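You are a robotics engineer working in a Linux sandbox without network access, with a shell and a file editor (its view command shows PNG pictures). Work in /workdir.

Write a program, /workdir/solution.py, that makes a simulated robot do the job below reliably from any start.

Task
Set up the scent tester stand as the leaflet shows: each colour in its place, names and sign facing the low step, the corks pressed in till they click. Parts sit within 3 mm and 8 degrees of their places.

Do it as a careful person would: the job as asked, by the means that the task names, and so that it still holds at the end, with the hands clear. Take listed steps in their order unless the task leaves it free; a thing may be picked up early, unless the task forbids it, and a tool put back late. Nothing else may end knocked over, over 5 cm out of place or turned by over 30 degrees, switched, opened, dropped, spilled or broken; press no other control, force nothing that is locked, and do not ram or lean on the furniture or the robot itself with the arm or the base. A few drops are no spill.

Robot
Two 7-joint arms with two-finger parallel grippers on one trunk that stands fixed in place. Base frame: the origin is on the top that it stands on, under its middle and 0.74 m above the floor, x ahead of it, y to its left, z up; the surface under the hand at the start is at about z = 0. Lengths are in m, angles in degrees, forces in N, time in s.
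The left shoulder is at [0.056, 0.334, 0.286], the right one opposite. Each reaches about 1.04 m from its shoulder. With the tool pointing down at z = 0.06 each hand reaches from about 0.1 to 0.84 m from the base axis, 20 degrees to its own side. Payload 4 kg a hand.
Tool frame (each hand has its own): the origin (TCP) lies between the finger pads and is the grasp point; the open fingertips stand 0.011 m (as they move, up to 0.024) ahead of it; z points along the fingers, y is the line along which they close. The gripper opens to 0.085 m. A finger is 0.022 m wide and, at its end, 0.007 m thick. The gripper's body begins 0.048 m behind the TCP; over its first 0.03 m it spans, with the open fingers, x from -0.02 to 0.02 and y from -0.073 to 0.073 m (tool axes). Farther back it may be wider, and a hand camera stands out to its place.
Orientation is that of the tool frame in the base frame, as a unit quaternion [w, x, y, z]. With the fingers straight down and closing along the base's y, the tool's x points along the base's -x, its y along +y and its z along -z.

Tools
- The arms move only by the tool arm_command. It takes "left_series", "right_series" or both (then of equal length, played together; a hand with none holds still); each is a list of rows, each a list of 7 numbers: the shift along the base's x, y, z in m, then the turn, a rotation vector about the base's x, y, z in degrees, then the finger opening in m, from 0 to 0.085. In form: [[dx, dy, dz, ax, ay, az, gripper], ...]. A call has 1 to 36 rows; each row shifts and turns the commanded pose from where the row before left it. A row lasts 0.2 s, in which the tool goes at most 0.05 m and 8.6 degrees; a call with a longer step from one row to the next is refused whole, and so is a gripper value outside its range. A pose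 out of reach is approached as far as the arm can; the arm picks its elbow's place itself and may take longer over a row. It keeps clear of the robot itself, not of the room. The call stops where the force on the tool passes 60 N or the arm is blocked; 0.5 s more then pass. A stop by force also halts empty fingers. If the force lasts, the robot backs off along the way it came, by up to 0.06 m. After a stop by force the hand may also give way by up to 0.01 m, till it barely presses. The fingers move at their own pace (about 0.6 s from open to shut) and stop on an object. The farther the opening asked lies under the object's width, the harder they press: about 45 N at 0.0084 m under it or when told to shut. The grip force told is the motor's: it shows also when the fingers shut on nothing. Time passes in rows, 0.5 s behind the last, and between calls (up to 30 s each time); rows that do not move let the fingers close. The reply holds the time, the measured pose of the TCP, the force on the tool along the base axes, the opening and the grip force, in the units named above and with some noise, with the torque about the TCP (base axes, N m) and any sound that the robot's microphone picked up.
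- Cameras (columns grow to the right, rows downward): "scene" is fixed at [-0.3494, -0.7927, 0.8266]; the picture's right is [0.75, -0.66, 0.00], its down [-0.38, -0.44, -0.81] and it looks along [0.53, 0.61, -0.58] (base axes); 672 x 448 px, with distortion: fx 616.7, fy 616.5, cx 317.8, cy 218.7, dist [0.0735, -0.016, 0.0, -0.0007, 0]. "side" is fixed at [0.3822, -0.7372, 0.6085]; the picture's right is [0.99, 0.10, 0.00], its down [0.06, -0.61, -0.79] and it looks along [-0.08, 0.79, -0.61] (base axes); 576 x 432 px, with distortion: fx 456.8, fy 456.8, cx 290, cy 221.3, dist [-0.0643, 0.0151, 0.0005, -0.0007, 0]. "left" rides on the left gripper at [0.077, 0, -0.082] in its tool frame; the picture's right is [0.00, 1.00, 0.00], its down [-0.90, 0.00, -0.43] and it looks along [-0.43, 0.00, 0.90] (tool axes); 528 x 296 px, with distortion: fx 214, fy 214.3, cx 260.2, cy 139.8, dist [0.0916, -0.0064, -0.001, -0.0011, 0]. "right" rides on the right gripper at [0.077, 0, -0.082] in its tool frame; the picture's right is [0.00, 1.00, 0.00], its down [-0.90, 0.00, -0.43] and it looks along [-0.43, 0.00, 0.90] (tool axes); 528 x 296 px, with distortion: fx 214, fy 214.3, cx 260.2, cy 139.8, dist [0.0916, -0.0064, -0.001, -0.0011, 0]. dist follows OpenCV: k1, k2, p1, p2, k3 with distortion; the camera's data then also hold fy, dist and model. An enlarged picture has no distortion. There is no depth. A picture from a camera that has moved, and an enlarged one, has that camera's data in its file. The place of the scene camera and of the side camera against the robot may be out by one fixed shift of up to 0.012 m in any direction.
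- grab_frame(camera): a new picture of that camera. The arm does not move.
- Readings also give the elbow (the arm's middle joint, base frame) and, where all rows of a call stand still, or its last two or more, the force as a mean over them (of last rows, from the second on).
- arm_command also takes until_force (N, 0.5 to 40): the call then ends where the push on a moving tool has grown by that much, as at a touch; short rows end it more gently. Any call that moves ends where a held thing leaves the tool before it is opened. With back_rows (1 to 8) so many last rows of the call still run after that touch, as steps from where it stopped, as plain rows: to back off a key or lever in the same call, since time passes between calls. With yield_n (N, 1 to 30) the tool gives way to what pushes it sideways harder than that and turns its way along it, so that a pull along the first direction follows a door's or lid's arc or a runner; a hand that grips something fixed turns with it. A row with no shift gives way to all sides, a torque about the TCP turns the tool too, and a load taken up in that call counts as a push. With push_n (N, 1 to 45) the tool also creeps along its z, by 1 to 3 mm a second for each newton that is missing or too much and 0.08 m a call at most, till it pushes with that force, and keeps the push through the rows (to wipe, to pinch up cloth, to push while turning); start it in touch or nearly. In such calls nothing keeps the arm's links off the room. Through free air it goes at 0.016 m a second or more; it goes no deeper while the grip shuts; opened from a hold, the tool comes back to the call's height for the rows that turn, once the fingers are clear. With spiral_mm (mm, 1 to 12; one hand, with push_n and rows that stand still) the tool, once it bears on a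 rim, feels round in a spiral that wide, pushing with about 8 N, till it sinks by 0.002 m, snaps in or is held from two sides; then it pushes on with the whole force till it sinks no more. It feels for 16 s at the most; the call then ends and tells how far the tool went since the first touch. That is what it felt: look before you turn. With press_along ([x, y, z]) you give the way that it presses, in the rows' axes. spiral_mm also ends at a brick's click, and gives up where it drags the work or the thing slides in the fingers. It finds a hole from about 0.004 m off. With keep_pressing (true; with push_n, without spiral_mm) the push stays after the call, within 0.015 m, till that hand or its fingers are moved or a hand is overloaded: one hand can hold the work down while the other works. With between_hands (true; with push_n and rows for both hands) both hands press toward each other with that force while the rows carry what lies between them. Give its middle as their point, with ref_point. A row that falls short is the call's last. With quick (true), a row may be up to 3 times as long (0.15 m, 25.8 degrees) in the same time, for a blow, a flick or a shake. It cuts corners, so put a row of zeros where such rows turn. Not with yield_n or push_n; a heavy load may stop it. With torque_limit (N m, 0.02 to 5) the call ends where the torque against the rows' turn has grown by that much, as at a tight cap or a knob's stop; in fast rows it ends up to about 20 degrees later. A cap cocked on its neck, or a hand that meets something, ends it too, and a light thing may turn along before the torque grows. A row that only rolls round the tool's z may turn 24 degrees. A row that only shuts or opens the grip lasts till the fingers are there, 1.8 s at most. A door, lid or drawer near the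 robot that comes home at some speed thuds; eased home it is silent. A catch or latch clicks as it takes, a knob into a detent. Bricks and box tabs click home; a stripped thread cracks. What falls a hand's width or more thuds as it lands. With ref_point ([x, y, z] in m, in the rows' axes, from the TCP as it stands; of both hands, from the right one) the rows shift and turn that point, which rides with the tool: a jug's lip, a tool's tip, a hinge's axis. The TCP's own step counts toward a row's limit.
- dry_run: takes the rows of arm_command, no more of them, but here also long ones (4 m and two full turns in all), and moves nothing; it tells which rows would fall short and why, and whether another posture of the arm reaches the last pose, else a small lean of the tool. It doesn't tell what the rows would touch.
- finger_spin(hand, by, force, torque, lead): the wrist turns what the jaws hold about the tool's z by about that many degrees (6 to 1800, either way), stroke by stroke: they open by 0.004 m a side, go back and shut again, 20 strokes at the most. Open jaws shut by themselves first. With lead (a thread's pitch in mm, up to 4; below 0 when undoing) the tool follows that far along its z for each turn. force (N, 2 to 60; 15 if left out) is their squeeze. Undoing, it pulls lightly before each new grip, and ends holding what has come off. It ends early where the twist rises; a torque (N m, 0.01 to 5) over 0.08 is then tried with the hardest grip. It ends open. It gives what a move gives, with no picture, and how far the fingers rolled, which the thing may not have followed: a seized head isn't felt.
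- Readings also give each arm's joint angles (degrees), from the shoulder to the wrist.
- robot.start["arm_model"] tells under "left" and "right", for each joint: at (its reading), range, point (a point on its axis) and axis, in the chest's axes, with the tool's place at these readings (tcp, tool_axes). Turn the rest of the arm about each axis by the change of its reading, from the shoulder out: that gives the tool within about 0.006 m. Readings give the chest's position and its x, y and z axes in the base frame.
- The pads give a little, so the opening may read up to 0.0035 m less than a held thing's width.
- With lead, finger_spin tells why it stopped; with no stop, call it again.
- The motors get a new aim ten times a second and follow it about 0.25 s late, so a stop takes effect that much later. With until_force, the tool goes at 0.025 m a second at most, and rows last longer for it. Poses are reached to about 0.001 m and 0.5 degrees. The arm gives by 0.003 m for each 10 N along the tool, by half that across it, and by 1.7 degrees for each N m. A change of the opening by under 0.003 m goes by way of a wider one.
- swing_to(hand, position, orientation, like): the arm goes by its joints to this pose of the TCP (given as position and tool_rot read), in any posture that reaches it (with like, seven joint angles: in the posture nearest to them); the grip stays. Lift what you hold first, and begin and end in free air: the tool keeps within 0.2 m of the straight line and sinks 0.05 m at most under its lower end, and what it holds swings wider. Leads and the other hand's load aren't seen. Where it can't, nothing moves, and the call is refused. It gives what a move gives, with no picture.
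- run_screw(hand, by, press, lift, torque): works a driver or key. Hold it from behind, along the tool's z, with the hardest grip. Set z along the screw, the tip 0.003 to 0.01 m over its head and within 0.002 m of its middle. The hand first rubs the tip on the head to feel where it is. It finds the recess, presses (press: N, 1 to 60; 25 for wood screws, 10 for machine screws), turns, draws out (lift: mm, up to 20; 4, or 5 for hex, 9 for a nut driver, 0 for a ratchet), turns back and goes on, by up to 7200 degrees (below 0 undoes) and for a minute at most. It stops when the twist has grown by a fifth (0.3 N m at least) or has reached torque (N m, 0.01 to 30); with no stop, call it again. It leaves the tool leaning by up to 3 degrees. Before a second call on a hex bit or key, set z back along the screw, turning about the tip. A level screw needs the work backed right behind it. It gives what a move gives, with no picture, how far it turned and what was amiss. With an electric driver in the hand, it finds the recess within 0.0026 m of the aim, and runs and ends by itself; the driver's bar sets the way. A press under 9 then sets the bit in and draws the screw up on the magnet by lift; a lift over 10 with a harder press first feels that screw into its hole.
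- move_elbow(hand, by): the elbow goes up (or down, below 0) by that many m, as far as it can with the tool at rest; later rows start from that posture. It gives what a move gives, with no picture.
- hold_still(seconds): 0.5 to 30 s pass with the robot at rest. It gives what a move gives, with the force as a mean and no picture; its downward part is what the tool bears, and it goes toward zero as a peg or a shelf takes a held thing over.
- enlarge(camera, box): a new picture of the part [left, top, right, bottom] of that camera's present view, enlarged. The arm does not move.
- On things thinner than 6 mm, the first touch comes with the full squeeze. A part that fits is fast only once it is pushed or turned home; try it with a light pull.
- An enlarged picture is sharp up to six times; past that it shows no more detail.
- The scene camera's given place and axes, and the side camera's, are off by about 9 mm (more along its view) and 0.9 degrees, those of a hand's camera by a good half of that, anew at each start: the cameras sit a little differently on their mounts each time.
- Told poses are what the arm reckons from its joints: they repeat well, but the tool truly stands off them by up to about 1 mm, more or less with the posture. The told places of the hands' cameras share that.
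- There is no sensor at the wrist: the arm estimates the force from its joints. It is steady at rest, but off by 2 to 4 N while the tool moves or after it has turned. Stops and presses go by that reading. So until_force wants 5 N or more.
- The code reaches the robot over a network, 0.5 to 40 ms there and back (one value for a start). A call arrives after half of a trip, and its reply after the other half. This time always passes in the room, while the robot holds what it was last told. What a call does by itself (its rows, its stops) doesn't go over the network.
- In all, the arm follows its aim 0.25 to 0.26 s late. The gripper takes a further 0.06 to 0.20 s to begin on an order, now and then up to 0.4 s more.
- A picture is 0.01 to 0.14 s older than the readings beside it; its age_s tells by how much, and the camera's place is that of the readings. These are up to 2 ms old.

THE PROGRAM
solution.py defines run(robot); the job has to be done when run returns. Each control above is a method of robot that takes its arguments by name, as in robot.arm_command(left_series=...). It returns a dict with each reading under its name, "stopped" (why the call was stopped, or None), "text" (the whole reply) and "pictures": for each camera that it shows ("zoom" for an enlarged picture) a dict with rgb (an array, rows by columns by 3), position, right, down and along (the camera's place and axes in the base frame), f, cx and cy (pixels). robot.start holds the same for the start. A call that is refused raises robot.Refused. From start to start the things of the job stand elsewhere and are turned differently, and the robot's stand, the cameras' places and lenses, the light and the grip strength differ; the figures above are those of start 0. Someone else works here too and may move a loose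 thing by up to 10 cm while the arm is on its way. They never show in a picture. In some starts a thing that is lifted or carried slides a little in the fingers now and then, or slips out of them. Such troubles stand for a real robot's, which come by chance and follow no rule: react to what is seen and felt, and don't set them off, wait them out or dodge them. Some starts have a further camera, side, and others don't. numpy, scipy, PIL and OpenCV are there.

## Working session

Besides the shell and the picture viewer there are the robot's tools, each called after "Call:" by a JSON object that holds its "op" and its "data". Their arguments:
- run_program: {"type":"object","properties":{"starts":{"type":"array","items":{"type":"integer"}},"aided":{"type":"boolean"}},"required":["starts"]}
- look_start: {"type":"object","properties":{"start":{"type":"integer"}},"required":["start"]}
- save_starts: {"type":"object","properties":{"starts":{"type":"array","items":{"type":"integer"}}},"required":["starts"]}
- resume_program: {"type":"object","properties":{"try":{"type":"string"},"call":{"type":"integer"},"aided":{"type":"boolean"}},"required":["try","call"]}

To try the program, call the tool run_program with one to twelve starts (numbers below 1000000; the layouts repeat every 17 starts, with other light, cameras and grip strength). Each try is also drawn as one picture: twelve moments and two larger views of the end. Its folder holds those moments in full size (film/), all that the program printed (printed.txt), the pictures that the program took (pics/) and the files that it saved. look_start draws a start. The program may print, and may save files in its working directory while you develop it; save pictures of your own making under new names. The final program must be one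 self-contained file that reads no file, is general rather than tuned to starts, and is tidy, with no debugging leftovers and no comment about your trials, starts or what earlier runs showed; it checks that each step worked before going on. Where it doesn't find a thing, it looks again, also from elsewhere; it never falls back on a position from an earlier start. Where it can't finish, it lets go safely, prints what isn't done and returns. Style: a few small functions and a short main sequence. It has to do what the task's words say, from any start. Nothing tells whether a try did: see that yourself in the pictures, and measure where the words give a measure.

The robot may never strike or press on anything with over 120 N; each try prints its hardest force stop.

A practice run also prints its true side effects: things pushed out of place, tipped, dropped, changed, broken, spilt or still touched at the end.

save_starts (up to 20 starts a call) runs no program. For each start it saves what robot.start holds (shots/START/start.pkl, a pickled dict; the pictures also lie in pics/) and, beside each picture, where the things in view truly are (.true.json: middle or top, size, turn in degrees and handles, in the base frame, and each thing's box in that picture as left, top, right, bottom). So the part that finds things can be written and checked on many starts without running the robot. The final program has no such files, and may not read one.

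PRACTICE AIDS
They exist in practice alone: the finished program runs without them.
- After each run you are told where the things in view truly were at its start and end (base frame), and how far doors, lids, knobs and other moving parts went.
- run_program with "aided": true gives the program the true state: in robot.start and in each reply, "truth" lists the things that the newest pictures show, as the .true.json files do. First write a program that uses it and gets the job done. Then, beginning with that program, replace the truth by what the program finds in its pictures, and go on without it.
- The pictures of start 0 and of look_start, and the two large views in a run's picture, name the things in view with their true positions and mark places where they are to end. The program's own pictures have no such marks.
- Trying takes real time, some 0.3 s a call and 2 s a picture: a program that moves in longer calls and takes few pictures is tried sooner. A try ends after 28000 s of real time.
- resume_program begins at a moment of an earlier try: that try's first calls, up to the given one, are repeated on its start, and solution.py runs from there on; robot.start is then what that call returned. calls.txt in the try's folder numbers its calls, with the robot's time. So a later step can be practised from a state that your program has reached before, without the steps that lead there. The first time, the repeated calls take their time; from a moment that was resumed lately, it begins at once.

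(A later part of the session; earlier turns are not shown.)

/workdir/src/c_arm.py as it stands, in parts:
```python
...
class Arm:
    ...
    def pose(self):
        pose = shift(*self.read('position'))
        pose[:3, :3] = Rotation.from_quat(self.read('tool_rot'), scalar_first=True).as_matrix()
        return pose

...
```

```bash
cd /workdir && cat > ev2.sh <<'EOF'
#!/bin/sh
# short story of the recoveries
for d in "$@"; do echo "--- $d"; cat runs/$d/printed.txt; awk '/==/{h=$3" "$4; odd=0} /TROUBLE|DROP|Error|REFUSED|FAILED/{odd=1} (odd||/MOVED|spiral \[|press|fixture|travel/)&&/DROP|TROUBLE|MOVED|settled|plan|spiral \[|press|fixture|dragged|FAILED|Error|REFUSED|travel|STOP/&&!/left the tool|sank and|fingers are empty/{print h": "$0}' runs/$d/log.txt | sed "s/; the commanded pose.*measured one//; s/stopped \(in row [0-9]* \)*([a-z]* hand): //; s/scent tester/jar/; s/name plaque/plq/; s/\(\.[0-9]\)[0-9]* /\1 /g; s/  */ /g; s/\[ /[/g; s/-0\. /0 /g; s/\. / /g" | cut -c1-${W:-170}; done
EOF
chmod +x ev2.sh; ./ev2.sh 022_start25
```

```text
--- 022_start25
FAILED ('shaker', None) the arm met something
plaque red: 66 DROP 0.0 [329.2 236.7 111.7 132.1 -111.8 1.73]
plaque red: 67 MOVED red plq [0.327, 0.235, 0.083] -80.0 7 -> [0.355, 0.187, 0.012] -71.0 87
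plaque red: 101 settled [355.5 186.8 12.2 -57.9 65.9 -39.61] | T [0.5 -0.1 0.2] tilt 86/87 yaw -71/-71.0
plaque red: 101 plan right 127.8 grip [-25.6 -22.6 0 41.7 100.8 100.84] w 0.0 tilt 21 goal [328.0 231.4 28 62.2 73.5 -62.24]
plaque red: 113 MOVED red plq [0.355, 0.186, 0.012] -72.0 87 -> [0.356, 0.187, 0.073] -72.0 87
plaque red: 114 MOVED red plq [0.356, 0.187, 0.073] -72.0 87 -> [0.298, -0.1, 0.099] 179.0 91
plaque red: 115 MOVED red plq [0.298, -0.1, 0.099] 179.0 91 -> [0.328, 0.231, 0.087] -32.0 90
plaque red: 116 MOVED red plq [0.328, 0.231, 0.087] -32.0 90 -> [0.329, 0.232, 0.063] -33.0 90
plaque red: 119 MOVED red plq [0.329, 0.231, 0.063] -31.0 90 -> [0.328, 0.232, 0.05] -29.0 90
plaque red: 120 MOVED red plq [0.328, 0.232, 0.05] -29.0 90 -> [0.328, 0.233, 0.028] -165.0 90
plaque red: 141 settled [327.9 232.2 28.6 60.9 74.2 -60.98] | T [0 0.3 0.6] tilt 90/90 yaw 72/-103.0
plaque red: 141 plan left 42.6 grip [-22.4 0 21.8 0 125 0 ] w 0.0 tilt 35 goal [211.3 159.5 53 0 0 -179.11]
plaque red: 151 MOVED red plq [0.328, 0.232, 0.028] -161.0 90 -> [0.328, 0.232, 0.088] -133.0 90
plaque red: 174 settled [210 159.0 53.5 0 0 -178.94] | T [0 0.1 0.6] tilt 0/0 yaw -179/-179.0
plaque red: 174 plan right 3.0 grip [0 0 23.0 0 180 0 ] w 0.0 tilt 0 goal seat
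plaque black: 282 DROP 0.0 [306.2 280.1 112.1 -137.4 116.0 3.06]
plaque black: 283 MOVED black plq [0.306, 0.281, 0.083] -80.0 2 -> [0.205, 0.308, 0.003] -96.0 90
plaque black: 312 settled [205.4 307.8 2.5 -66.2 73.8 -73.84] | T [0.5 -0.1 -0.5] tilt 90/90 yaw -96/-96.0
plaque black: 312 plan right 133.5 grip [0 -20.4 0 -69.2 -69.2 -69.28] w 0.0 tilt 0 goal [180 240 2.5 -90 0 0 ]
plaque black: 324 MOVED black plq [0.205, 0.307, 0.003] -97.0 90 -> [0.205, 0.307, 0.063] -97.0 90
plaque black: 325 MOVED black plq [0.205, 0.307, 0.063] -97.0 90 -> [0.18, 0.24, 0.103] 0.0 90
plaque black: 326 MOVED black plq [0.18, 0.24, 0.103] 0.0 90 -> [0.18, 0.24, 0.062] 0.0 90
plaque black: 327 MOVED black plq [0.18, 0.24, 0.062] 0.0 90 -> [0.18, 0.24, 0.037] 0.0 90
plaque black: 328 MOVED black plq [0.18, 0.24, 0.037] 0.0 90 -> [0.18, 0.24, 0.024] 0.0 90
plaque black: 329 MOVED black plq [0.18, 0.24, 0.024] 0.0 90 -> [0.18, 0.24, 0.003] 0.0 90
plaque black: 348 settled [179.8 240.3 2.5 -90 0.3 -0.39] | T [-0.1 -0.6 -0.5] tilt 90/90 yaw 0/0.0
plaque black: 348 plan right 149.6 grip [18.1 -22.6 0 41.7 -100.8 -100.84] w 0.0 tilt 45 goal [260 440 2.5 -69.2 69.2 -69.28]
plaque black: 360 MOVED black plq [0.179, 0.24, 0.003] 0.0 90 -> [0.179, 0.24, 0.062] 0.0 90
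plaque black: 361 MOVED black plq [0.179, 0.24, 0.062] 0.0 90 -> [0.18, 0.24, 0.102] 0.0 90
plaque black: 362 MOVED black plq [0.18, 0.24, 0.102] 0.0 90 -> [0.18, 0.392, 0.143] -43.0 88
plaque black: 363 MOVED black plq [0.18, 0.392, 0.143] -43.0 88 -> [0.26, 0.44, 0.104] -90.0 90
plaque black: 364 MOVED black plq [0.26, 0.44, 0.104] -90.0 90 -> [0.26, 0.44, 0.063] -90.0 90
plaque black: 365 MOVED black plq [0.26, 0.44, 0.063] -90.0 90 -> [0.26, 0.439, 0.038] -90.0 90
plaque black: 366 MOVED black plq [0.26, 0.439, 0.038] -90.0 90 -> [0.26, 0.439, 0.025] -90.0 90
plaque black: 367 MOVED black plq [0.26, 0.439, 0.025] -90.0 90 -> [0.26, 0.44, 0.003] -90.0 90
plaque black: 386 settled [259.7 440.2 2.5 -69.3 69.1 -69.16] | T [-0.3 0.2 -0.5] tilt 90/90 yaw -90/-90.0
plaque black: 386 plan left 49.0 grip [0 -21.7 19.7 -100.8 -100.8 -41.77] w 0.0 tilt 45 goal [211.0 159.2 53 0 0 0.93]
plaque black: 394 MOVED black plq [0.259, 0.441, 0.003] -90.0 90 -> [0.26, 0.44, 0.063] -90.0 90
plaque black: 395 MOVED black plq [0.26, 0.44, 0.063] -90.0 90 -> [0.33, 0.301, 0.124] -16.0 45
plaque black: 396 MOVED black plq [0.33, 0.301, 0.124] -16.0 45 -> [0.27, 0.213, 0.108] -6.0 32
plaque black: 403 #403 arm_com l {'push_n': 10, 'spiral_mm': 2.5, 'press_along': [0, 0, -1]} t=941.8 p=[0.2104, 0.1357, 0.0693] F=[10.5, 1.9, 6.8] w=0.0 g=20.9 {'the left
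plaque black: 403 spiral [-1.1 -1.3 -3.5] []
plaque black: 421 settled [208.3 158.2 53.6 5.9 0.3 0.81] | T [0.4 0.3 0.7] tilt 6/6 yaw 1/1.0
plaque black: 421 plan left 2.4 grip [0 0 23.0 180 0 0 ] w 0.0 tilt 6 goal seat
jar red: 482 DROP 1.0 [123.2 123 134.1 123.7 125.7 2.47]
jar red: 483 MOVED red jar [0.125, 0.123, 0.114] -16.0 4 -> [0.116, 0.12, 0.061] -18.0 28
jar red: 518 settled [116.6 119.6 61.1 -21.6 -22.7 90.67] | T [0.6 -0.3 0.2] tilt 28/28
jar red: 518 plan right 9.9 grip [2.4 0 29.4 179.0 0 -18.82] w 0.0 tilt 21 goal seat
jar red: 532 MOVED red jar [0.116, 0.12, 0.061] -18.0 28 -> [0.116, 0.12, 0.122] -18.0 28
jar blue: 556 DROP 0.0 [270 -414.2 100.4 -152.1 87.2 16.58]
jar blue: 557 MOVED blue jar [0.268, -0.413, 0.079] -151.0 2 -> [0.268, -0.414, 0.019] -152.0 0
jar blue: 586 settled [268.0 -413.6 19 0 0 76.02] | T [0.1 0.4 0 ] tilt 0/0
jar blue: 586 plan right 4.7 grip [-2.4 0 21.4 179.0 0 18.82] w 0.0 tilt 12 goal seat
jar yellow: 634 MOVED purple jar [0.392, -0.029, 0.019] 1.0 0 -> [0.444, -0.044, 0.019] 6.0 0
jar yellow: 641 DROP 0.6 [357.7 36.3 140.3 84.0 148.9 0.69]
jar yellow: 642 MOVED yellow jar [0.36, 0.035, 0.121] 47.0 9 -> [0.36, 0.036, 0.019] 38.0 0
jar yellow: 671 settled [359.9 36.3 19 0 0 -126.18] | T [-0.1 0.3 0 ] tilt 0/0
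jar yellow: 671 plan right 1.9 grip [0 0 19.7 180 0 0 ] w 0.0 tilt 0 goal seat
cork blue: 813 DROP 0.0 [142.3 -178.8 96 135.5 -104.3 -2.57]
cork blue: 848 settled [153.2 -183.5 9.5 0 0 -34.22] 
cork blue: 848 plan left 4.0 grip [0 0 25.8 180 0 0 ] w 0.0 tilt 0 goal seat
cork green: 883 DROP 0.6 [273.1 15.4 155.4 -156.3 62.8 -4.74]
cork green: 913 settled [239.5 53.5 38.7 -52.2 -90.9 90.91] 
cork green: 913 plan left 0 grip [0 0 40.0 180 0 0 ] w 0 tilt 0 goal [239.5 -36.4 38.7 -52.2 -90.9 90.91]
cork green: 922 dragged [239.6 -36.9 49.5 -179.8 0 0.18] [-0.3 0.6 -0.8]
cork green: 949 settled [220.8 30.2 27.8 -101.3 124.2 -29.75] 
cork green: 949 plan left 81.7 grip [-7.3 0 -16.9 54.1 0 171.67] w 0.0 tilt 8 goal [340 -120 16 -69.2 69.2 -69.28]
cork green: 969 #969 arm_com l {'push_n': 10, 'spiral_mm': 2.5, 'press_along': [0, 0, -1]} t=2301.4 p=[0.3206, -0.1232, 0.0227] F=[-1.0, -3.8, 8.1] w=0.0 g=21.3 {'the lef
cork green: 969 spiral [-4.5 -2.4 1.6] []
cork green: 990 settled [356.1 -120.3 9.5 -32.2 177.1 0 ] 
cork green: 990 plan left 81.2 grip [10.4 0 -13.8 83.1 0 -159.66] w 0.0 tilt 55 goal [220 -120 16 -90 0 -0.]
cork green: 1027 settled [219.0 -121.1 16 -90 0.1 -0.1 ] 
cork green: 1027 plan right 19.1 grip [-10.4 0 13.8 159.6 0 83.11] w 0.0 tilt 35 goal seat
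cork green: 1045 #1045 arm_com r {'push_n': 10, 'spiral_mm': 2.5, 'press_along': [0, 0, -1]} t=2531.8 p=[0.2445, 0.1103, 0.0961] F=[0.4, -2.0, 9.1] w=0.0 g=20.4 {'the rig
cork green: 1045 spiral [0.7 -2.1 6.8] []
cork green: 1055 #1055 arm_com r {'push_n': 10, 'spiral_mm': 4, 'press_along': [0, 0, -1]} t=2559.1 p=[0.2429, 0.1127, 0.0959] F=[1.2, -1.8, 6.1] w=0.0 g=21.2 {'the right
cork green: 1055 spiral [-1.1 0.4 6.6] []
cork green: 1079 settled [241.4 121.3 78.8 0 0 -37.32] 
cork green: 1082 press -2.1 ['snap']
cork black: 1117 DROP 0.3 [324.4 -218.8 128.1 -173.2 -0.1 24.35]
cork black: 1147 settled [310.5 -219.0 9.5 0 0 160.74] 
cork black: 1147 plan right 2.1 grip [0 0 25.8 180 0 0 ] w 0.0 tilt 0 goal seat
cork purple: 1179 DROP 0.6 [376.8 -124.3 141.1 1.2 -172.3 13.34]
cork purple: 1209 settled [360.0 -106.6 9.5 0 0 46.59] 
cork purple: 1209 plan right 2.0 grip [0 0 25.8 180 0 0 ] w 0.0 tilt 0 goal seat
shaker None: 1314 DROP 0.0 [173.8 314.8 105.7 175.1 -22.2 -24.05]
shaker None: 1315 MOVED steel shaker [0.17, 0.314, 0.084] -126.0 5 -> [0.157, 0.261, 0.022] 173.0 89
shaker None: 1444 settled [156.9 260.3 21.9 -11.8 -121.4 121.43] | T [-0.1 -0.7 0 ] tilt 90/89
shaker None: 1444 plan right 0 grip [0 0 46.0 180 0 0 ] w 0 tilt 0 goal [206.9 260.3 21.9 -11.8 -121.4 121.43]
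shaker None: 1455 MOVED steel shaker [0.157, 0.261, 0.021] 173.0 89 -> [0.188, 0.259, 0.022] 169.0 90
shaker None: 1455 dragged [208.5 260.7 65.8 -179.6 0 -0.18] [4.3 -0.3 4.9]
shaker None: 1488 settled [186.0 259.3 21.9 -11.9 -121.3 121.36] | T [0.1 0.4 0 ] tilt 90/90
shaker None: 1488 plan right 49.6 grip [8.9 0 19.5 159.6 0 -83.11] w 0.0 tilt 38 goal seat
shaker None: 1492 travel room -0.0 -0.0 2
shaker None: 1498 TROUBLE the hand was stopped on its way ([0.186, 0.259, 0.022], 169.0, 90)
shaker None: 1531 settled [185.8 259.2 21.9 -11.6 -121.5 121.55] | T [-0.1 0.3 0 ] tilt 90/90
shaker None: 1531 plan left 49.7 grip [8.9 0 19.5 159.6 0 -83.11] w 0.0 tilt 38 goal seat
shaker None: 1532 travel room -0.0 -0.0 2
shaker None: 1534 MOVED tester sign [0.211, 0.157, 0.081] 1.0 3 -> [0.211, 0.148, 0.08] 1.0 16
shaker None: 1537 TROUBLE the hand was stopped on its way ([0.186, 0.259, 0.022], 169.0, 90)
shaker None: 1538 MOVED tester sign [0.21, 0.147, 0.082] 1.0 18 -> [0.211, 0.149, 0.083] 1.0 13
shaker None: 1539 MOVED tester sign [0.211, 0.149, 0.083] 1.0 13 -> [0.211, 0.144, 0.084] 0.0 19
shaker None: 1540 travel room -0.0 -0.0 2
shaker None: 1565 settled [186.1 259.2 21.9 -11.6 -121.5 121.53] | T [0.1 0.2 0 ] tilt 90/90
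shaker None: 1565 plan left 57.7 grip [8.9 0 19.5 159.6 0 -83.11] w 0.0 tilt 38 goal seat
shaker None: 1566 travel room -0.0 -0.0 2
shaker None: 1571 TROUBLE the hand was stopped on its way ([0.186, 0.259, 0.022], 169.0, 90)
shaker None: 1574 travel room 0.0 -0.0 2
shaker None: 1599 settled [186.3 259.2 21.9 -11.1 -121.7 121.78] | T [0.3 0.3 0 ] tilt 90/90
shaker None: 1599 plan right 58.5 grip [8.9 0 19.5 159.6 0 -83.11] w 0.0 tilt 38 goal seat
shaker None: 1603 travel room -0.0 -0.0 2
shaker None: 1608 TROUBLE the hand was stopped on its way ([0.186, 0.259, 0.022], 169.0, 90)
shaker None: 1640 settled [186.2 259.2 21.9 -11.8 -121.4 121.4 ] | T [0.3 0.3 0 ] tilt 90/90
shaker None: 1640 plan left 65.6 grip [8.9 0 19.5 159.6 0 -83.11] w 0.0 tilt 38 goal seat
shaker None: 1641 travel room -0.0 -0.0 2
shaker None: 1643 MOVED tester sign [0.211, 0.153, 0.081] 0.0 7 -> [0.211, 0.147, 0.08] 0.0 16
shaker None: 1646 TROUBLE the hand was stopped on its way ([0.186, 0.259, 0.022], 169.0, 90)
shaker None: 1647 MOVED tester sign [0.211, 0.146, 0.082] 0.0 17 -> [0.211, 0.148, 0.083] 0.0 12
shaker None: 1648 MOVED tester sign [0.211, 0.148, 0.083] 0.0 12 -> [0.212, 0.145, 0.084] 0.0 17
shaker None: 1649 travel room -0.0 -0.0 2
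shaker None: 1674 settled [186.0 259.0 21.9 -11.5 -121.5 121.56] | T [0.1 0 0 ] tilt 90/90
shaker None: 1674 plan right 66.5 grip [8.9 0 19.5 159.6 0 -83.11] w 0.0 tilt 35 goal seat
shaker None: 1678 travel room -0.0 -0.0 2
shaker None: 1680 MOVED stepped tester block [0.212, 0.075, 0.023] 0.0 0 -> [0.21, 0.11, 0.029] 10.0 5
shaker None: 1680 MOVED red plq [0.119, 0.078, 0.053] 0.0 0 -> [0.118, 0.101, 0.059] 10.0 12
shaker None: 1680 MOVED blue plq [0.181, 0.078, 0.053] 0.0 0 -> [0.179, 0.112, 0.059] 10.0 12
shaker None: 1680 MOVED yellow plq [0.304, 0.078, 0.053] 0.0 0 -> [0.3, 0.134, 0.059] 10.0 12
shaker None: 1680 MOVED purple plq [0.29, -0.006, 0.029] 0.0 0 -> [0.301, 0.047, 0.043] 10.0 12
shaker None: 1680 MOVED tester sign [0.212, 0.146, 0.084] 0.0 15 -> [0.192, 0.208, 0.079] 10.0 25
shaker None: 1682 travel room -0.0 -0.0 2
shaker None: 1683 MOVED stepped tester block [0.21, 0.11, 0.027] 10.0 4 -> [0.21, 0.108, 0.023] 10.0 0
shaker None: 1683 MOVED black plq [0.148, 0.018, 0.038] 10.0 8 -> [0.149, 0.032, 0.039] 19.0 11
shaker None: 1683 MOVED tester sign [0.192, 0.209, 0.079] 10.0 28 -> [0.191, 0.211, 0.08] 10.0 34
shaker None: 1683 TROUBLE the arm met something ([0.186, 0.259, 0.022], 169.0, 90)
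shaker None: 1795 settled [186.9 262.5 21.9 -10.9 -121.9 121.91] | T [0.9 3.5 0 ] tilt 90/90
shaker None: 1795 plan right 65.7 grip [8.9 0 19.5 159.6 0 -83.11] w 0.0 tilt 38 goal seat
shaker None: 1799 travel room -0.0 -0.0 2
shaker None: 1801 MOVED tester sign [0.191, 0.211, 0.08] 10.0 35 -> [0.188, 0.23, 0.048] 10.0 92
shaker None: 1803 FAILED ('shaker', None) the arm met something
shaker None: 1803 travel room 0.0 -0.0 2
```

View /workdir/runs/022_start25/film.png

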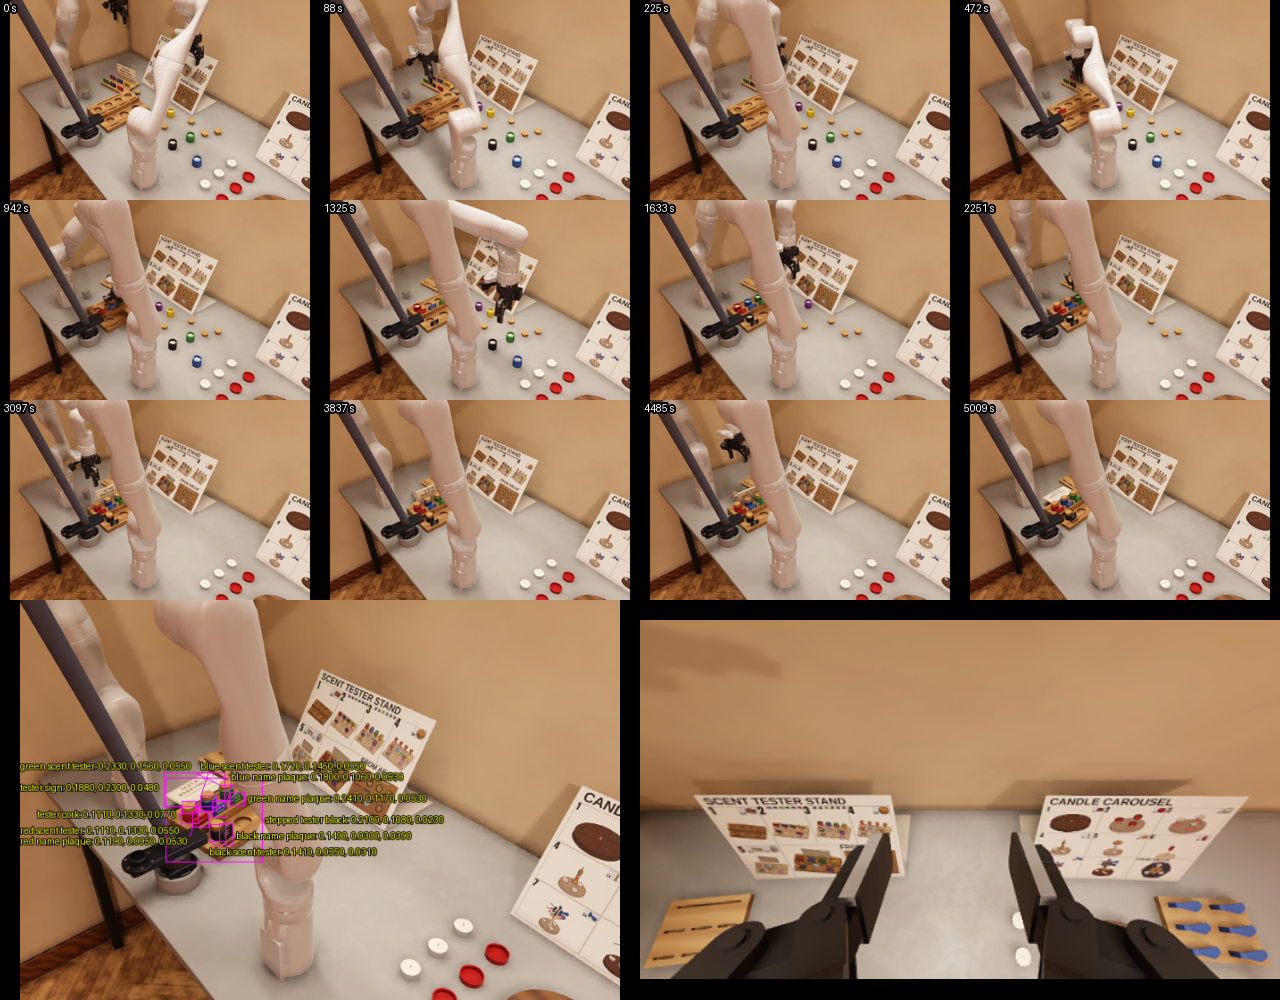

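```bash
cd /workdir && grep "travel room" runs/022_start25/log.txt | head -5; sed -i 's/|MOVED|settled|plan|spiral/|MOVED stepped|settled|plan|spiral/; s/(odd||\/MOVED|spiral/(odd||\/MOVED stepped|spiral/' ev2.sh; ./ev2.sh 022_start24 022_start26 022_start27 | sed 's/grip \[[^]]*\]//' | cut -c1-150
```

```text
1492   travel room -0.0021 -0.0041 2
1532   travel room -0.0024 -0.0041 2
1540   travel room -0.0012 -0.0044 2
1566   travel room -0.0023 -0.0042 2
1574   travel room 0.0 -0.002 2
--- 022_start24
plaque purple: 182 DROP 0.0 [441 456.4 112.2 115.6 -127.5 -4.66]
plaque purple: 212 settled [430.8 422.3 33.1 0 0 -99.5 ] | T [-0.2 0.3 0.1] tilt 0/0 yaw -99/-99.0
plaque purple: 212 plan left 0.5  w 0.0 tilt 0 goal seat
jar green: 324 DROP 1.0 [394.1 106 134.6 167.7 41.1 -14.76]
jar green: 357 settled [370.6 101.1 61.6 -47.2 -47.7 81.17] | T [0.6 0.1 0.6] tilt 61/62
jar green: 357 plan left 15.3  w 0.0 tilt 26 goal seat
jar purple: 439 DROP 1.0 [296.4 57.3 110.9 177.7 -26.6 -3.41]
jar purple: 469 settled [291.7 55.0 36.3 -13.5 -28.3 126.3 ] | T [0.7 0 -0.7] tilt 25/25
jar purple: 469 plan left 4.8  w 0.0 tilt 14 goal seat
cork blue: 526 DROP 0.6 [424.4 17.1 155.5 174.3 20.0 -5.45]
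cork blue: 556 settled [423.8 -11.7 16 -2.5 -126.0 126.09] 
cork blue: 556 plan left 19.2  w 0.0 tilt 35 goal seat
cork blue: 575 #575 arm_com l {'push_n': 10, 'spiral_mm': 2.5, 'press_along': [0, 0, -1]} t=1177.5 p=[0.3836, 0.1649, 0.098] F=[3.1, -0.7, 6.1] w=0.0 
cork blue: 575 spiral [-0.8 -2.5 8.7] []
cork blue: 585 #585 arm_com l {'push_n': 10, 'spiral_mm': 4, 'press_along': [0, 0, -1]} t=1204.3 p=[0.3785, 0.1734, 0.0983] F=[1.2, -3.4, 8.5] w=0.0 g
cork blue: 585 spiral [-6.3 5.9 9 ] []
cork blue: 603 settled [379.8 162.7 81.4 -11.8 24.2 -126.12] 
cork blue: 603 plan left 5.1  w 0.0 tilt 11 goal seat
cork green: 638 DROP 0.3 [613.7 -165.6 95.6 -178.3 -23.7 0 ]
cork green: 669 settled [613.4 -165.2 9.5 0 0 84.08] 
cork green: 669 plan right 2.0  w 0.0 tilt 0 goal seat
cork black: 727 DROP 0.6 [229.5 42.5 141.1 175.7 -2.8 -6.51]
cork black: 758 settled [129.9 36.8 9.5 119.6 134.4 0 ] 
cork black: 758 plan left 141.9  w 0.0 tilt 35 goal [180 -160 16 -69.2 -69.2 69.28]
cork black: 792 settled [180.0 -154.9 16 -70.0 -68.0 68.01] 
cork black: 792 plan left 67.3  w 0.0 tilt 0 goal [260 -240 16 -90 0 -0.]
cork black: 829 settled [259.5 -239.7 16 -90 0.3 -0.33] 
cork black: 829 plan right 19.5  w 0.0 tilt 45 goal seat
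cork black: 848 #848 arm_com r {'push_n': 10, 'spiral_mm': 2.5, 'press_along': [0, 0, -1]} t=1866.6 p=[0.2936, 0.2059, 0.0743] F=[2.7, -4.9, 11.6] w=0
cork black: 848 spiral [-2.1 2 5.6] []
cork black: 858 #858 arm_com r {'push_n': 10, 'spiral_mm': 4, 'press_along': [0, 0, -1]} t=1893.8 p=[0.2963, 0.2041, 0.0744] F=[-0.7, 1.8, 6.7] w=0.0 
cork black: 858 spiral [0.8 0 7.9] []
cork black: 881 settled [298.8 212.1 56.0 -2.2 -4.5 126.42] 
cork black: 881 plan left 2.7  w 0.0 tilt 4 goal seat
shaker None: 972 DROP 0.0 [166.4 310.8 106.7 170.0 45.7 -17.72]
shaker None: 1007 settled [165.5 309.2 24 0 0 -112.91] | T [0.6 0.2 0 ] tilt 0/0
shaker None: 1007 plan right 6.3  w 0.0 tilt 12 goal seat
--- 022_start26
plaque red: 72 spiral [-0.6 -2.6 -0.1] []
plaque yellow: 139 DROP 0.0 [429.4 291.5 112.3 156.4 -88.1 0.18]
plaque yellow: 169 settled [432.5 285.5 32.9 0 0 -57.57] | T [-0.4 0.6 0 ] tilt 0/0 yaw -58/-58.0
plaque yellow: 169 plan left 7.6  w 0.0 tilt 0 goal seat
jar green: 292 DROP 0.0 [456.4 -351.3 98 175.5 -23.0 -0.35]
jar green: 322 settled [446.8 -424.0 18.9 -14.9 -119.7 119.72] | T [-0.2 0.9 0 ] tilt 90/90
jar green: 322 plan right 19.5  w 0.0 tilt 55 goal seat
cork red: 424 DROP 0.3 [432.4 -56 135.4 169.1 -45.4 -7.54]
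cork red: 454 settled [404.7 -137.8 9.5 0 0 -54.22] 
cork red: 454 plan right 2.0  w 0.0 tilt 0 goal seat
cork blue: 486 DROP 0.6 [459.3 -14.1 155.7 15.7 178.2 1.07]
cork blue: 516 settled [459.4 -13.7 56.1 0 0 -153.52] 
cork blue: 516 plan right 7.8  w 0.0 tilt 0 goal seat
cork yellow: 613 DROP 1.0 [429.6 -35 162.4 173.5 7.5 -15.71]
cork yellow: 643 settled [410.6 -38.7 78.4 -38.0 -33.2 77.41] 
cork yellow: 643 plan left 10.0  w 0.0 tilt 25 goal seat
sign None: 727 TROUBLE the hand was stopped on its way ([0.445, 0.36, 0.051], -59.0, 7)
sign None: 755 settled [445.2 360.4 50.9 -6.5 3.8 -59.05] | T [-0.8 -0.6 0 ] tilt 7/7 yaw -59/-59.0
sign None: 755 plan left 4.3  w 0.0 tilt 7 goal seat
sign None: 788 settled [467.0 52.0 81.1 0 0 -85.19] | T [0.1 0 0.1] tilt 0/0 yaw -85/-85.0
shaker None: 798 DROP 0.0 [577.9 341.4 104.3 87.8 152.5 10.23]
shaker None: 829 settled [629.3 372.9 21.9 -81.4 45.3 -45.38] unread | T [-0.7 0 0 ] tilt 90/90
shaker None: 829 plan left 69.5  w 0.0 tilt 0 goal [220 440 22 0 -127.2 127.28]
shaker None: 860 settled [221.1 439.7 21.9 -0.3 -127.1 127.14] | T [0.1 -0.3 0 ] tilt 90/90
shaker None: 860 plan right 20.3  w 0.0 tilt 55 goal seat
--- 022_start27
plaque red: 72 spiral [0.9 -2.4 -0.1] []
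plaque blue: 90 DROP 0.0 [383.7 312.2 112.1 125.3 -126.7 -13.59]
plaque blue: 127 settled [392.4 304.3 18.8 -73.8 61.7 -61.7 ] | T [-1.6 -1.7 -0.2] tilt 90/90 yaw -80/-80.0
plaque blue: 127 plan left 83.1  w 0.0 tilt 45 goal [432.3 45.2 58 71.2 67.9 -71.28]
plaque blue: 128 travel room -0.0 -0.0 2
plaque blue: 140 #140 swing_to REFUSED it found no way there; nothing moved
plaque blue: 140 TROUBLE swing_to was refused: it found no way there; nothing moved ([0.304, 0.097, 0.129], 135.0, 90)
plaque blue: 177 settled [391.9 302.0 19.2 -74.3 60.7 -60.79] | T [-2 -0.9 0.2] tilt 90/90 yaw -79/-79.0
plaque blue: 177 plan right 89.5  w 0.0 tilt 0 goal [180 200 2.5 0 -127.2 127.28]
plaque blue: 216 settled [178.6 199.9 2.5 -0.1 127.2 -127.23] | T [-1.3 -0.1 -0.5] tilt 90/90 yaw -180/-180.0
plaque blue: 216 plan right 30.3  w 0.0 tilt 45 goal seat
plaque blue: 237 MOVED stepped tester block [0.351, 0.049, 0.023] -93.0 0 -> [0.351, 0.032, 0.023] -91.0 0
plaque blue: 265 settled [355.7 62.5 53.8 -6.5 7.1 -91.3 ] | T [-0.3 0.5 0.8] tilt 9/7 yaw -92/-91.0
plaque blue: 265 plan right 3.7  w 0.0 tilt 9 goal seat
plaque blue: 271 plan right 2.9  w 0.0 tilt 9 goal seat
plaque blue: 286 TROUBLE the hand was stopped on its way ([0.356, 0.085, 0.086], -91.0, 3)
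plaque blue: 321 settled [354.5 62.7 53.8 0 0 -90.67] | T [0.5 -0.3 0.9] tilt 0/0 yaw -91/-91.0
jar blue: 450 DROP 0.0 [186 89.8 98.5 -162.9 -67.6 -3.35]
jar blue: 480 settled [185.3 99.5 19 0 0 -95.12] | T [0.4 -0.5 0 ] tilt 0/0
jar blue: 480 plan right 0.2  w 0.0 tilt 0 goal seat
jar black: 557 DROP 0.0 [359.9 -132.8 98.2 -147.6 85.0 8.38]
jar black: 587 settled [356.3 -155.0 19 0 0 140.64] | T [0.4 -0.1 0 ] tilt 0/0
jar black: 587 plan right 0.0  w 0.0 tilt 0 goal seat
jar purple: 632 spiral [-0.8 -1.3 -1.3] []
cork blue: 671 DROP 0.0 [499.5 5.6 95.4 -170.9 46.0 -1.42]
cork blue: 701 settled [504.5 17.8 10.5 -0.0 0.2 -145.9 ] 
cork blue: 701 plan left 2.0  w 0.0 tilt 0 goal seat
cork green: 733 DROP 0.0 [461.6 -101.3 95.3 125.6 125.3 -1.42]
cork green: 766 settled [464.5 -103.1 10.5 -0.2 0.2 -82.34] | T [0.5 -0.1 0.6] tilt 0/0
cork green: 766 plan right 2.1  w 0.0 tilt 0 goal seat
cork yellow: 798 DROP 0.3 [461.5 -142.2 135.5 45.7 170.3 -0.18]
cork yellow: 829 settled [476.6 -150.5 9.5 0 0 -88.17] 
cork yellow: 829 plan right 2.0  w 0.0 tilt 0 goal seat
sign None: 908 TROUBLE the hand was stopped on its way ([0.442, 0.306, 0.051], -91.0, 6)
sign None: 936 settled [440.8 305.9 51.5 -5.3 5.4 -90.94] | T [-1.2 0 0.6] tilt 7/7 yaw -91/-91.0
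sign None: 936 plan left 4.3  w 0.0 tilt 7 goal seat
sign None: 969 settled [429.9 30.0 81.7 0 0 -91.45] | T [-2.1 0 0.7] tilt 0/0 yaw -91/-91.0
shaker None: 983 DROP 1.0 [299.2 31.3 115.8 -169.8 -43.7 0.7 ]
shaker None: 1013 settled [303.3 32.8 44.1 -15.5 36.9 -130.05] | T [0.4 -0.1 1.1] tilt 32/32
shaker None: 1013 plan right 5.5  w 0.0 tilt 20 goal seat
shaker None: 1033 spiral [2.1 0 0.7] []
```

```bash
cd /workdir && awk '/^[0-9]+ |#/{print}' runs/022_start27/full.txt | sed -n '1,400p' >/dev/null; grep -n "#2[2-4][0-9] \|#28[0-9] \|#1[34][0-9] \|plan \|stop \|spiral\|refit" runs/022_start27/full.txt | sed -n '/#130 /,/#289 /p' | grep -v "#1[4-9][1-9] " | sed 's/; the commanded pose.*measured one//; s/  */ /g' | cut -c1-200
```

```text
(no output)
```

```bash
cd /workdir && sed -n '/#127 /,/#141 /p;/#216 /,/#247 /p;/#270 /,/#290 /p' runs/022_start27/full.txt | sed 's/; the commanded pose.*measured one//; s/  */ /g' | grep -v "enlarge" | cut -c1-190
```

```text
 close [392.44 304.31 18.82 -64.14 -76.74 76.74] 223 0.67 next [(223, 180), (223, 0), (203, 1), (201, 4), (183, 176)]
 inks [47.8, None, 17.3, None]
 settled [392.44 304.31 18.82 -73.81 61.7 -61.7 ] | T [-1.6 -1.7 -0.2] tilt 90/90 yaw -80/-80.0
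 plan left 83.1 grip [-18.13 -22.63 -0. 41.77 100.84 100.84] w 0.034 tilt 45 goal [432.3 45.25 58. 71.28 67.97 -71.28]
 #128 arm_com l t=302.9 p=[0.3399, 0.3658, 0.1281] F=[2.0, 0.1, -2.4] w=0.0453 g=0.2 
 travel room -0.0027 -0.0047 2
 #129 swing_t l t=308.8 p=[0.3786, 0.3813, 0.101] F=[1.2, 0.0, -0.2] w=0.0453 g=0.1 
 refit rack [ 0.3 -0.88 -0.6 ] 0.66
 confirm [ 2.32 0. 1.59 0. -0.32 0. ] 0.75 | T [-0.5 -4.1 -0.2] tilt 90/90 yaw -80/-80.0
 #134 arm_com l {'until_force': 10} t=313.1 p=[0.3829, 0.3594, 0.0813] F=[0.9, -0.1, 0.9] w=0.0453 g=0.0 
 MOVED tester sign [0.438, 0.307, 0.051] -91.0 0 -> [0.443, 0.306, 0.051] -91.0 8
 #135 arm_com l {'until_force': 8} t=316.6 p=[0.3906, 0.3201, 0.0409] F=[0.4, 0.6, 1.3] w=0.0453 g=0.0 
 #136 arm_com l t=318.2 p=[0.3906, 0.3203, 0.0411] F=[0.5, 0.8, 1.5] w=0.034 g=44.2 
 MOVED blue name plaque [0.394, 0.306, 0.019] -80.0 90 -> [0.394, 0.306, 0.079] -80.0 90
 #137 arm_com l t=320.8 p=[0.3907, 0.3201, 0.1007] F=[-0.1, 0.1, -0.8] w=0.034 g=44.2 
 MOVED blue name plaque [0.394, 0.306, 0.079] -80.0 90 -> [0.328, 0.201, 0.084] -149.0 80
 #138 swing_t l t=323.5 p=[0.3304, 0.2073, 0.1097] F=[0.4, -2.8, -1.2] w=0.034 g=44.8 
 MOVED blue name plaque [0.328, 0.201, 0.084] -149.0 80 -> [0.304, 0.097, 0.129] 135.0 90
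 #139 swing_t l t=326.0 p=[0.3002, 0.0995, 0.156] F=[-1.4, -1.7, -1.7] w=0.034 g=44.9 
 #140 swing_to REFUSED it found no way there; nothing moved
TROUBLE swing_to was refused: it found no way there; nothing moved ([0.304, 0.097, 0.129], 135.0, 90)
 MOVED blue name plaque [0.304, 0.097, 0.129] 135.0 90 -> [0.304, 0.097, 0.159] 135.0 90
 #141 arm_com l {'until_force': 10} t=327.8 p=[0.2998, 0.0998, 0.1864] F=[2.4, 1.3, -0.2] w=0.034 g=45.0 
 close [178.68 199.93 2.5 -90. -0.07 0.07] 336 0.73 next [(335, 0), (321, 1), (275, 8)]
 inks [47.4, 35.9, None, None]
 settled [ 178.68 199.93 2.5 -0.1 127.23 -127.23] | T [-1.3 -0.1 -0.5] tilt 90/90 yaw -180/-180.0
 plan right 30.3 grip [ 0. -21.77 12.27 -100.84 100.84 41.77] w 0.044 tilt 45 goal seat
 #217 swing_t l t=559.0 p=[0.3498, 0.3004, 0.34] F=[-1.2, -1.5, -0.7] w=0.0849 g=0.2 
 #218 swing_t l t=561.6 p=[0.4106, 0.33, 0.7161] F=[-0.7, -3.1, -3.1] w=0.0849 g=0.1 
 #219 swing_t r t=564.2 p=[0.3496, -0.3002, 0.339] F=[1.0, 0.5, -0.3] w=0.0547 g=0.0 
 #220 arm_com r t=565.0 p=[0.3498, -0.3002, 0.3394] F=[1.3, 0.7, -0.6] w=0.0547 g=0.1 
 #221 swing_t r t=568.9 p=[0.4468, -0.0913, 0.1628] F=[1.4, 0.2, 0.8] w=0.0547 g=0.0 
 #222 swing_t r t=572.6 p=[0.1789, 0.1278, 0.0838] F=[1.6, -0.1, 2.1] w=0.0547 g=0.0 
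 confirm [-1.85 0. 0.86 -0. -0.18 -0. ] 0.82 | T [ 0.5 -0.9 -0.5] tilt 90/90 yaw -180/-180.0
 #225 arm_com r {'until_force': 10} t=575.6 p=[0.1807, 0.1471, 0.0641] F=[0.0, -0.6, 0.0] w=0.0547 g=0.1 
 #226 arm_com r {'until_force': 8} t=579.1 p=[0.181, 0.1875, 0.0231] F=[0.6, -0.5, 0.5] w=0.0547 g=0.1 
 #227 arm_com r t=580.8 p=[0.1813, 0.1873, 0.0242] F=[0.0, 0.1, 0.4] w=0.0439 g=44.7 
 MOVED blue name plaque [0.181, 0.2, 0.003] -180.0 90 -> [0.181, 0.2, 0.063] -180.0 90
 #228 arm_com r t=583.3 p=[0.1812, 0.1875, 0.0843] F=[1.2, -0.1, -2.0] w=0.0439 g=44.7 
 MOVED blue name plaque [0.181, 0.2, 0.063] -180.0 90 -> [0.183, 0.201, 0.102] -180.0 90
 #229 swing_t r t=585.3 p=[0.1829, 0.1881, 0.1237] F=[-0.4, 0.0, -0.9] w=0.0439 g=45.4 
 MOVED blue name plaque [0.183, 0.201, 0.102] -180.0 90 -> [0.296, -0.105, 0.121] 148.0 45
 #230 swing_t r t=589.7 p=[0.2996, -0.0998, 0.1454] F=[0.2, 1.8, -2.1] w=0.0439 g=44.7 
 #231 swing_t r t=594.0 p=[0.3343, 0.0809, 0.1253] F=[-2.2, 0.7, 0.6] w=0.0439 g=44.8 
 #232 arm_com r {'until_force': 10} t=595.6 p=[0.334, 0.081, 0.1002] F=[0.2, -1.3, -0.4] w=0.0439 g=44.2 
 refit block [ 0.35 -0.12 0.26] 0.94
 #235 arm_com r {'until_force': 10} t=598.0 p=[0.3337, 0.0798, 0.0875] F=[0.5, -0.2, -0.9] w=0.0439 g=44.7 
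 #236 arm_com r {'until_force': 8} t=601.0 p=[0.3338, 0.0807, 0.068] F=[0.5, 1.5, 2.5] w=0.0439 g=44.9 STOP stopped in row 12 (right hand): the force on the tool changed by as much as was as
 stop 2.7 []
 MOVED stepped tester block [0.351, 0.049, 0.023] -93.0 0 -> [0.351, 0.032, 0.023] -91.0 0
 #237 arm_com r {'push_n': 10, 'spiral_mm': 2.5, 'press_along': [0, 0, -1]} t=614.4 p=[0.3275, 0.085, 0.0657] F=[0.2, 0.5, -0.1] w=0.0 g=35.7 STOP stopped in row 3 (right hand): the held thi
TROUBLE the fingers are empty ([0.356, 0.062, 0.053], -91.0, 7)
 #238 arm_com r t=615.8 p=[0.3279, 0.0853, 0.0657] F=[-0.5, 0.5, -0.2] w=0.0552 g=0.1 
 #239 arm_com r {'until_force': 15} t=619.7 p=[0.2672, 0.0878, 0.126] F=[1.4, 0.0, -1.1] w=0.0552 g=0.1 
 #240 arm_com r t=620.9 p=[0.2673, 0.0878, 0.126] F=[0.6, -0.1, -0.8] w=0.0851 g=0.1 
 #241 swing_t r t=629.9 p=[0.3619, 0.0142, 0.2453] F=[0.7, 0.9, -2.1] w=0.0851 g=0.1 
 #243 grab_fr r 
 #244 swing_t r t=636.2 p=[0.4183, 0.0953, 0.2448] F=[0.2, 0.7, -1.3] w=0.0851 g=0.0 
 #246 grab_fr r 
 #247 swing_t r t=642.0 p=[0.3371, 0.1519, 0.2452] F=[2.2, 0.3, -2.2] w=0.0851 g=0.0 
```

```bash
cd /workdir && awk '$1>=1314 && $1<=1490' runs/022_start25/log.txt | grep -E "rough|close|inks" | cut -c1-190;  awk '$1>=1683' runs/022_start25/log.txt | grep -E "rough|close|inks" | cut -c1-190; for r in 24 25 26 27; do grep -c rough runs/022_start$r/log.txt; done; grep -h rough runs/022*/log.txt | sed 's/.*\] \([0-9-]* [0-9.-]*\) .*/\1/' | grep -o "^[0-9-]* [0-9.-]*" | tr '\n' ';' | head -c 100; grep -h rough runs/022*/log.txt | awk -F'] ' '{print $2}' | awk '{print $2}' | sort -n | tr '\n' ' '
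```

```text
1337   rough [ 378.1   364.68   31.81   11.81 -115.13    5.78] 167 0.33 | T [221.1 103.7   9.8] tilt 116/89
1350   close [379.91 362.36  27.7   24.54  64.77  48.38] 0 0.0 next [(-10, 157), (-12, 23), (-42, 93), (-52, 157), (-53, 23)]
1368   rough [ 291.35 -582.81   24.    141.09 -111.77    0.  ] 94 0.22 | T [ 134.3 -843.8    2. ] tilt 180/89
1382   close [ 292.81 -585.61   22.48  -69.57  -60.34   72.8 ] 107 0.18 next [(98, 92), (83, 6), (78, 91), (73, 89), (73, 179)]
1397   rough [133.34  12.23  25.25  70.51 -45.68  68.61] 85 0.2 | T [ -23.7 -248.8    3.3] tilt 78/89
1411   close [134.69  10.02  30.19  45.07 146.73 -28.48] 51 0.15 next [(35, 174), (30, 92), (18, 91), (-8, 104), (-14, 76)]
1431   rough [158.44 262.15  21.99 121.86 -11.04 121.86] 223 0.3 | T [ 1.4  1.2 -0. ] tilt 90/89
1444   close [156.92 260.32  21.99  61.01 -74.19  61.01] 270 0.46 next [(268, 1), (266, 179), (266, 173), (90, 90), (85, 92)]
1444   inks [1.9, 2.0, 11.0, 11.2]
1474   rough [186.38 259.34  21.99  61.75 -73.78  61.75] 259 0.36 | T [ 0.4  0.3 -0. ] tilt 90/90
1488   close [186.07 259.39  21.99  60.92 -74.24  60.92] 341 0.56 next [(316, 180), (308, 1), (244, 175), (101, 90), (97, 93)]
1488   inks [10.8, 10.6, 1.6, 1.6]
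1702   rough [292.39 168.98  60.46  -0.     0.    67.73] 297 0.44 | T [106.4 -90.   38.5] tilt 0/90
1715   close [293.44 168.06  59.27  10.18  -8.05 167.12] 179 0.29 next [(168, 9), (109, 174), (99, 171)]
1733   rough [ 291.03 -579.26   21.99  -60.36  -74.54  -60.36] 159 0.25 | T [ 105.  -838.3   -0. ] tilt 90/90
1747   close [ 292.84 -585.09   22.72  -63.08  -65.5    64.57] 90 0.18 next [(84, 92), (81, 5), (79, 179), (74, 174), (62, 89)]
1781   rough [186.16 259.27  21.99  61.05 -74.17  61.05] 239 0.41 | T [ 0.2  0.3 -0. ] tilt 90/90
1795   close [186.93 262.53  21.99 -76.76 -64.13 -76.76] 233 0.35 next [(225, 180), (221, 1), (206, 179), (115, 84), (91, 97)]
1795   inks [10.5, 10.7, 3.5, 4.1]
8
24
8
11
210 0.44;565 0.78;346 0.59;466 0.72;98 0.18;415 0.78;301 0.57;533 0.63;248 0.58;148 0.33;478 0.73;540.18 0.2 0.2 0.21 0.22 0.25 0.27 0.27 0.28 0.28 0.3 0.33 0.33 0.34 0.36 0.36 0.39 0.39 0.41 0.44 0.44 0.57 0.57 0.57 0.58 0.59 0.6 0.61 0.61 0.63 0.63 0.63 0.64 0.65 0.67 0.69 0.69 0.69 0.7 0.72 0.72 0.73 0.74 0.74 0.74 0.74 0.75 0.76 0.76 0.78 0.78 
```

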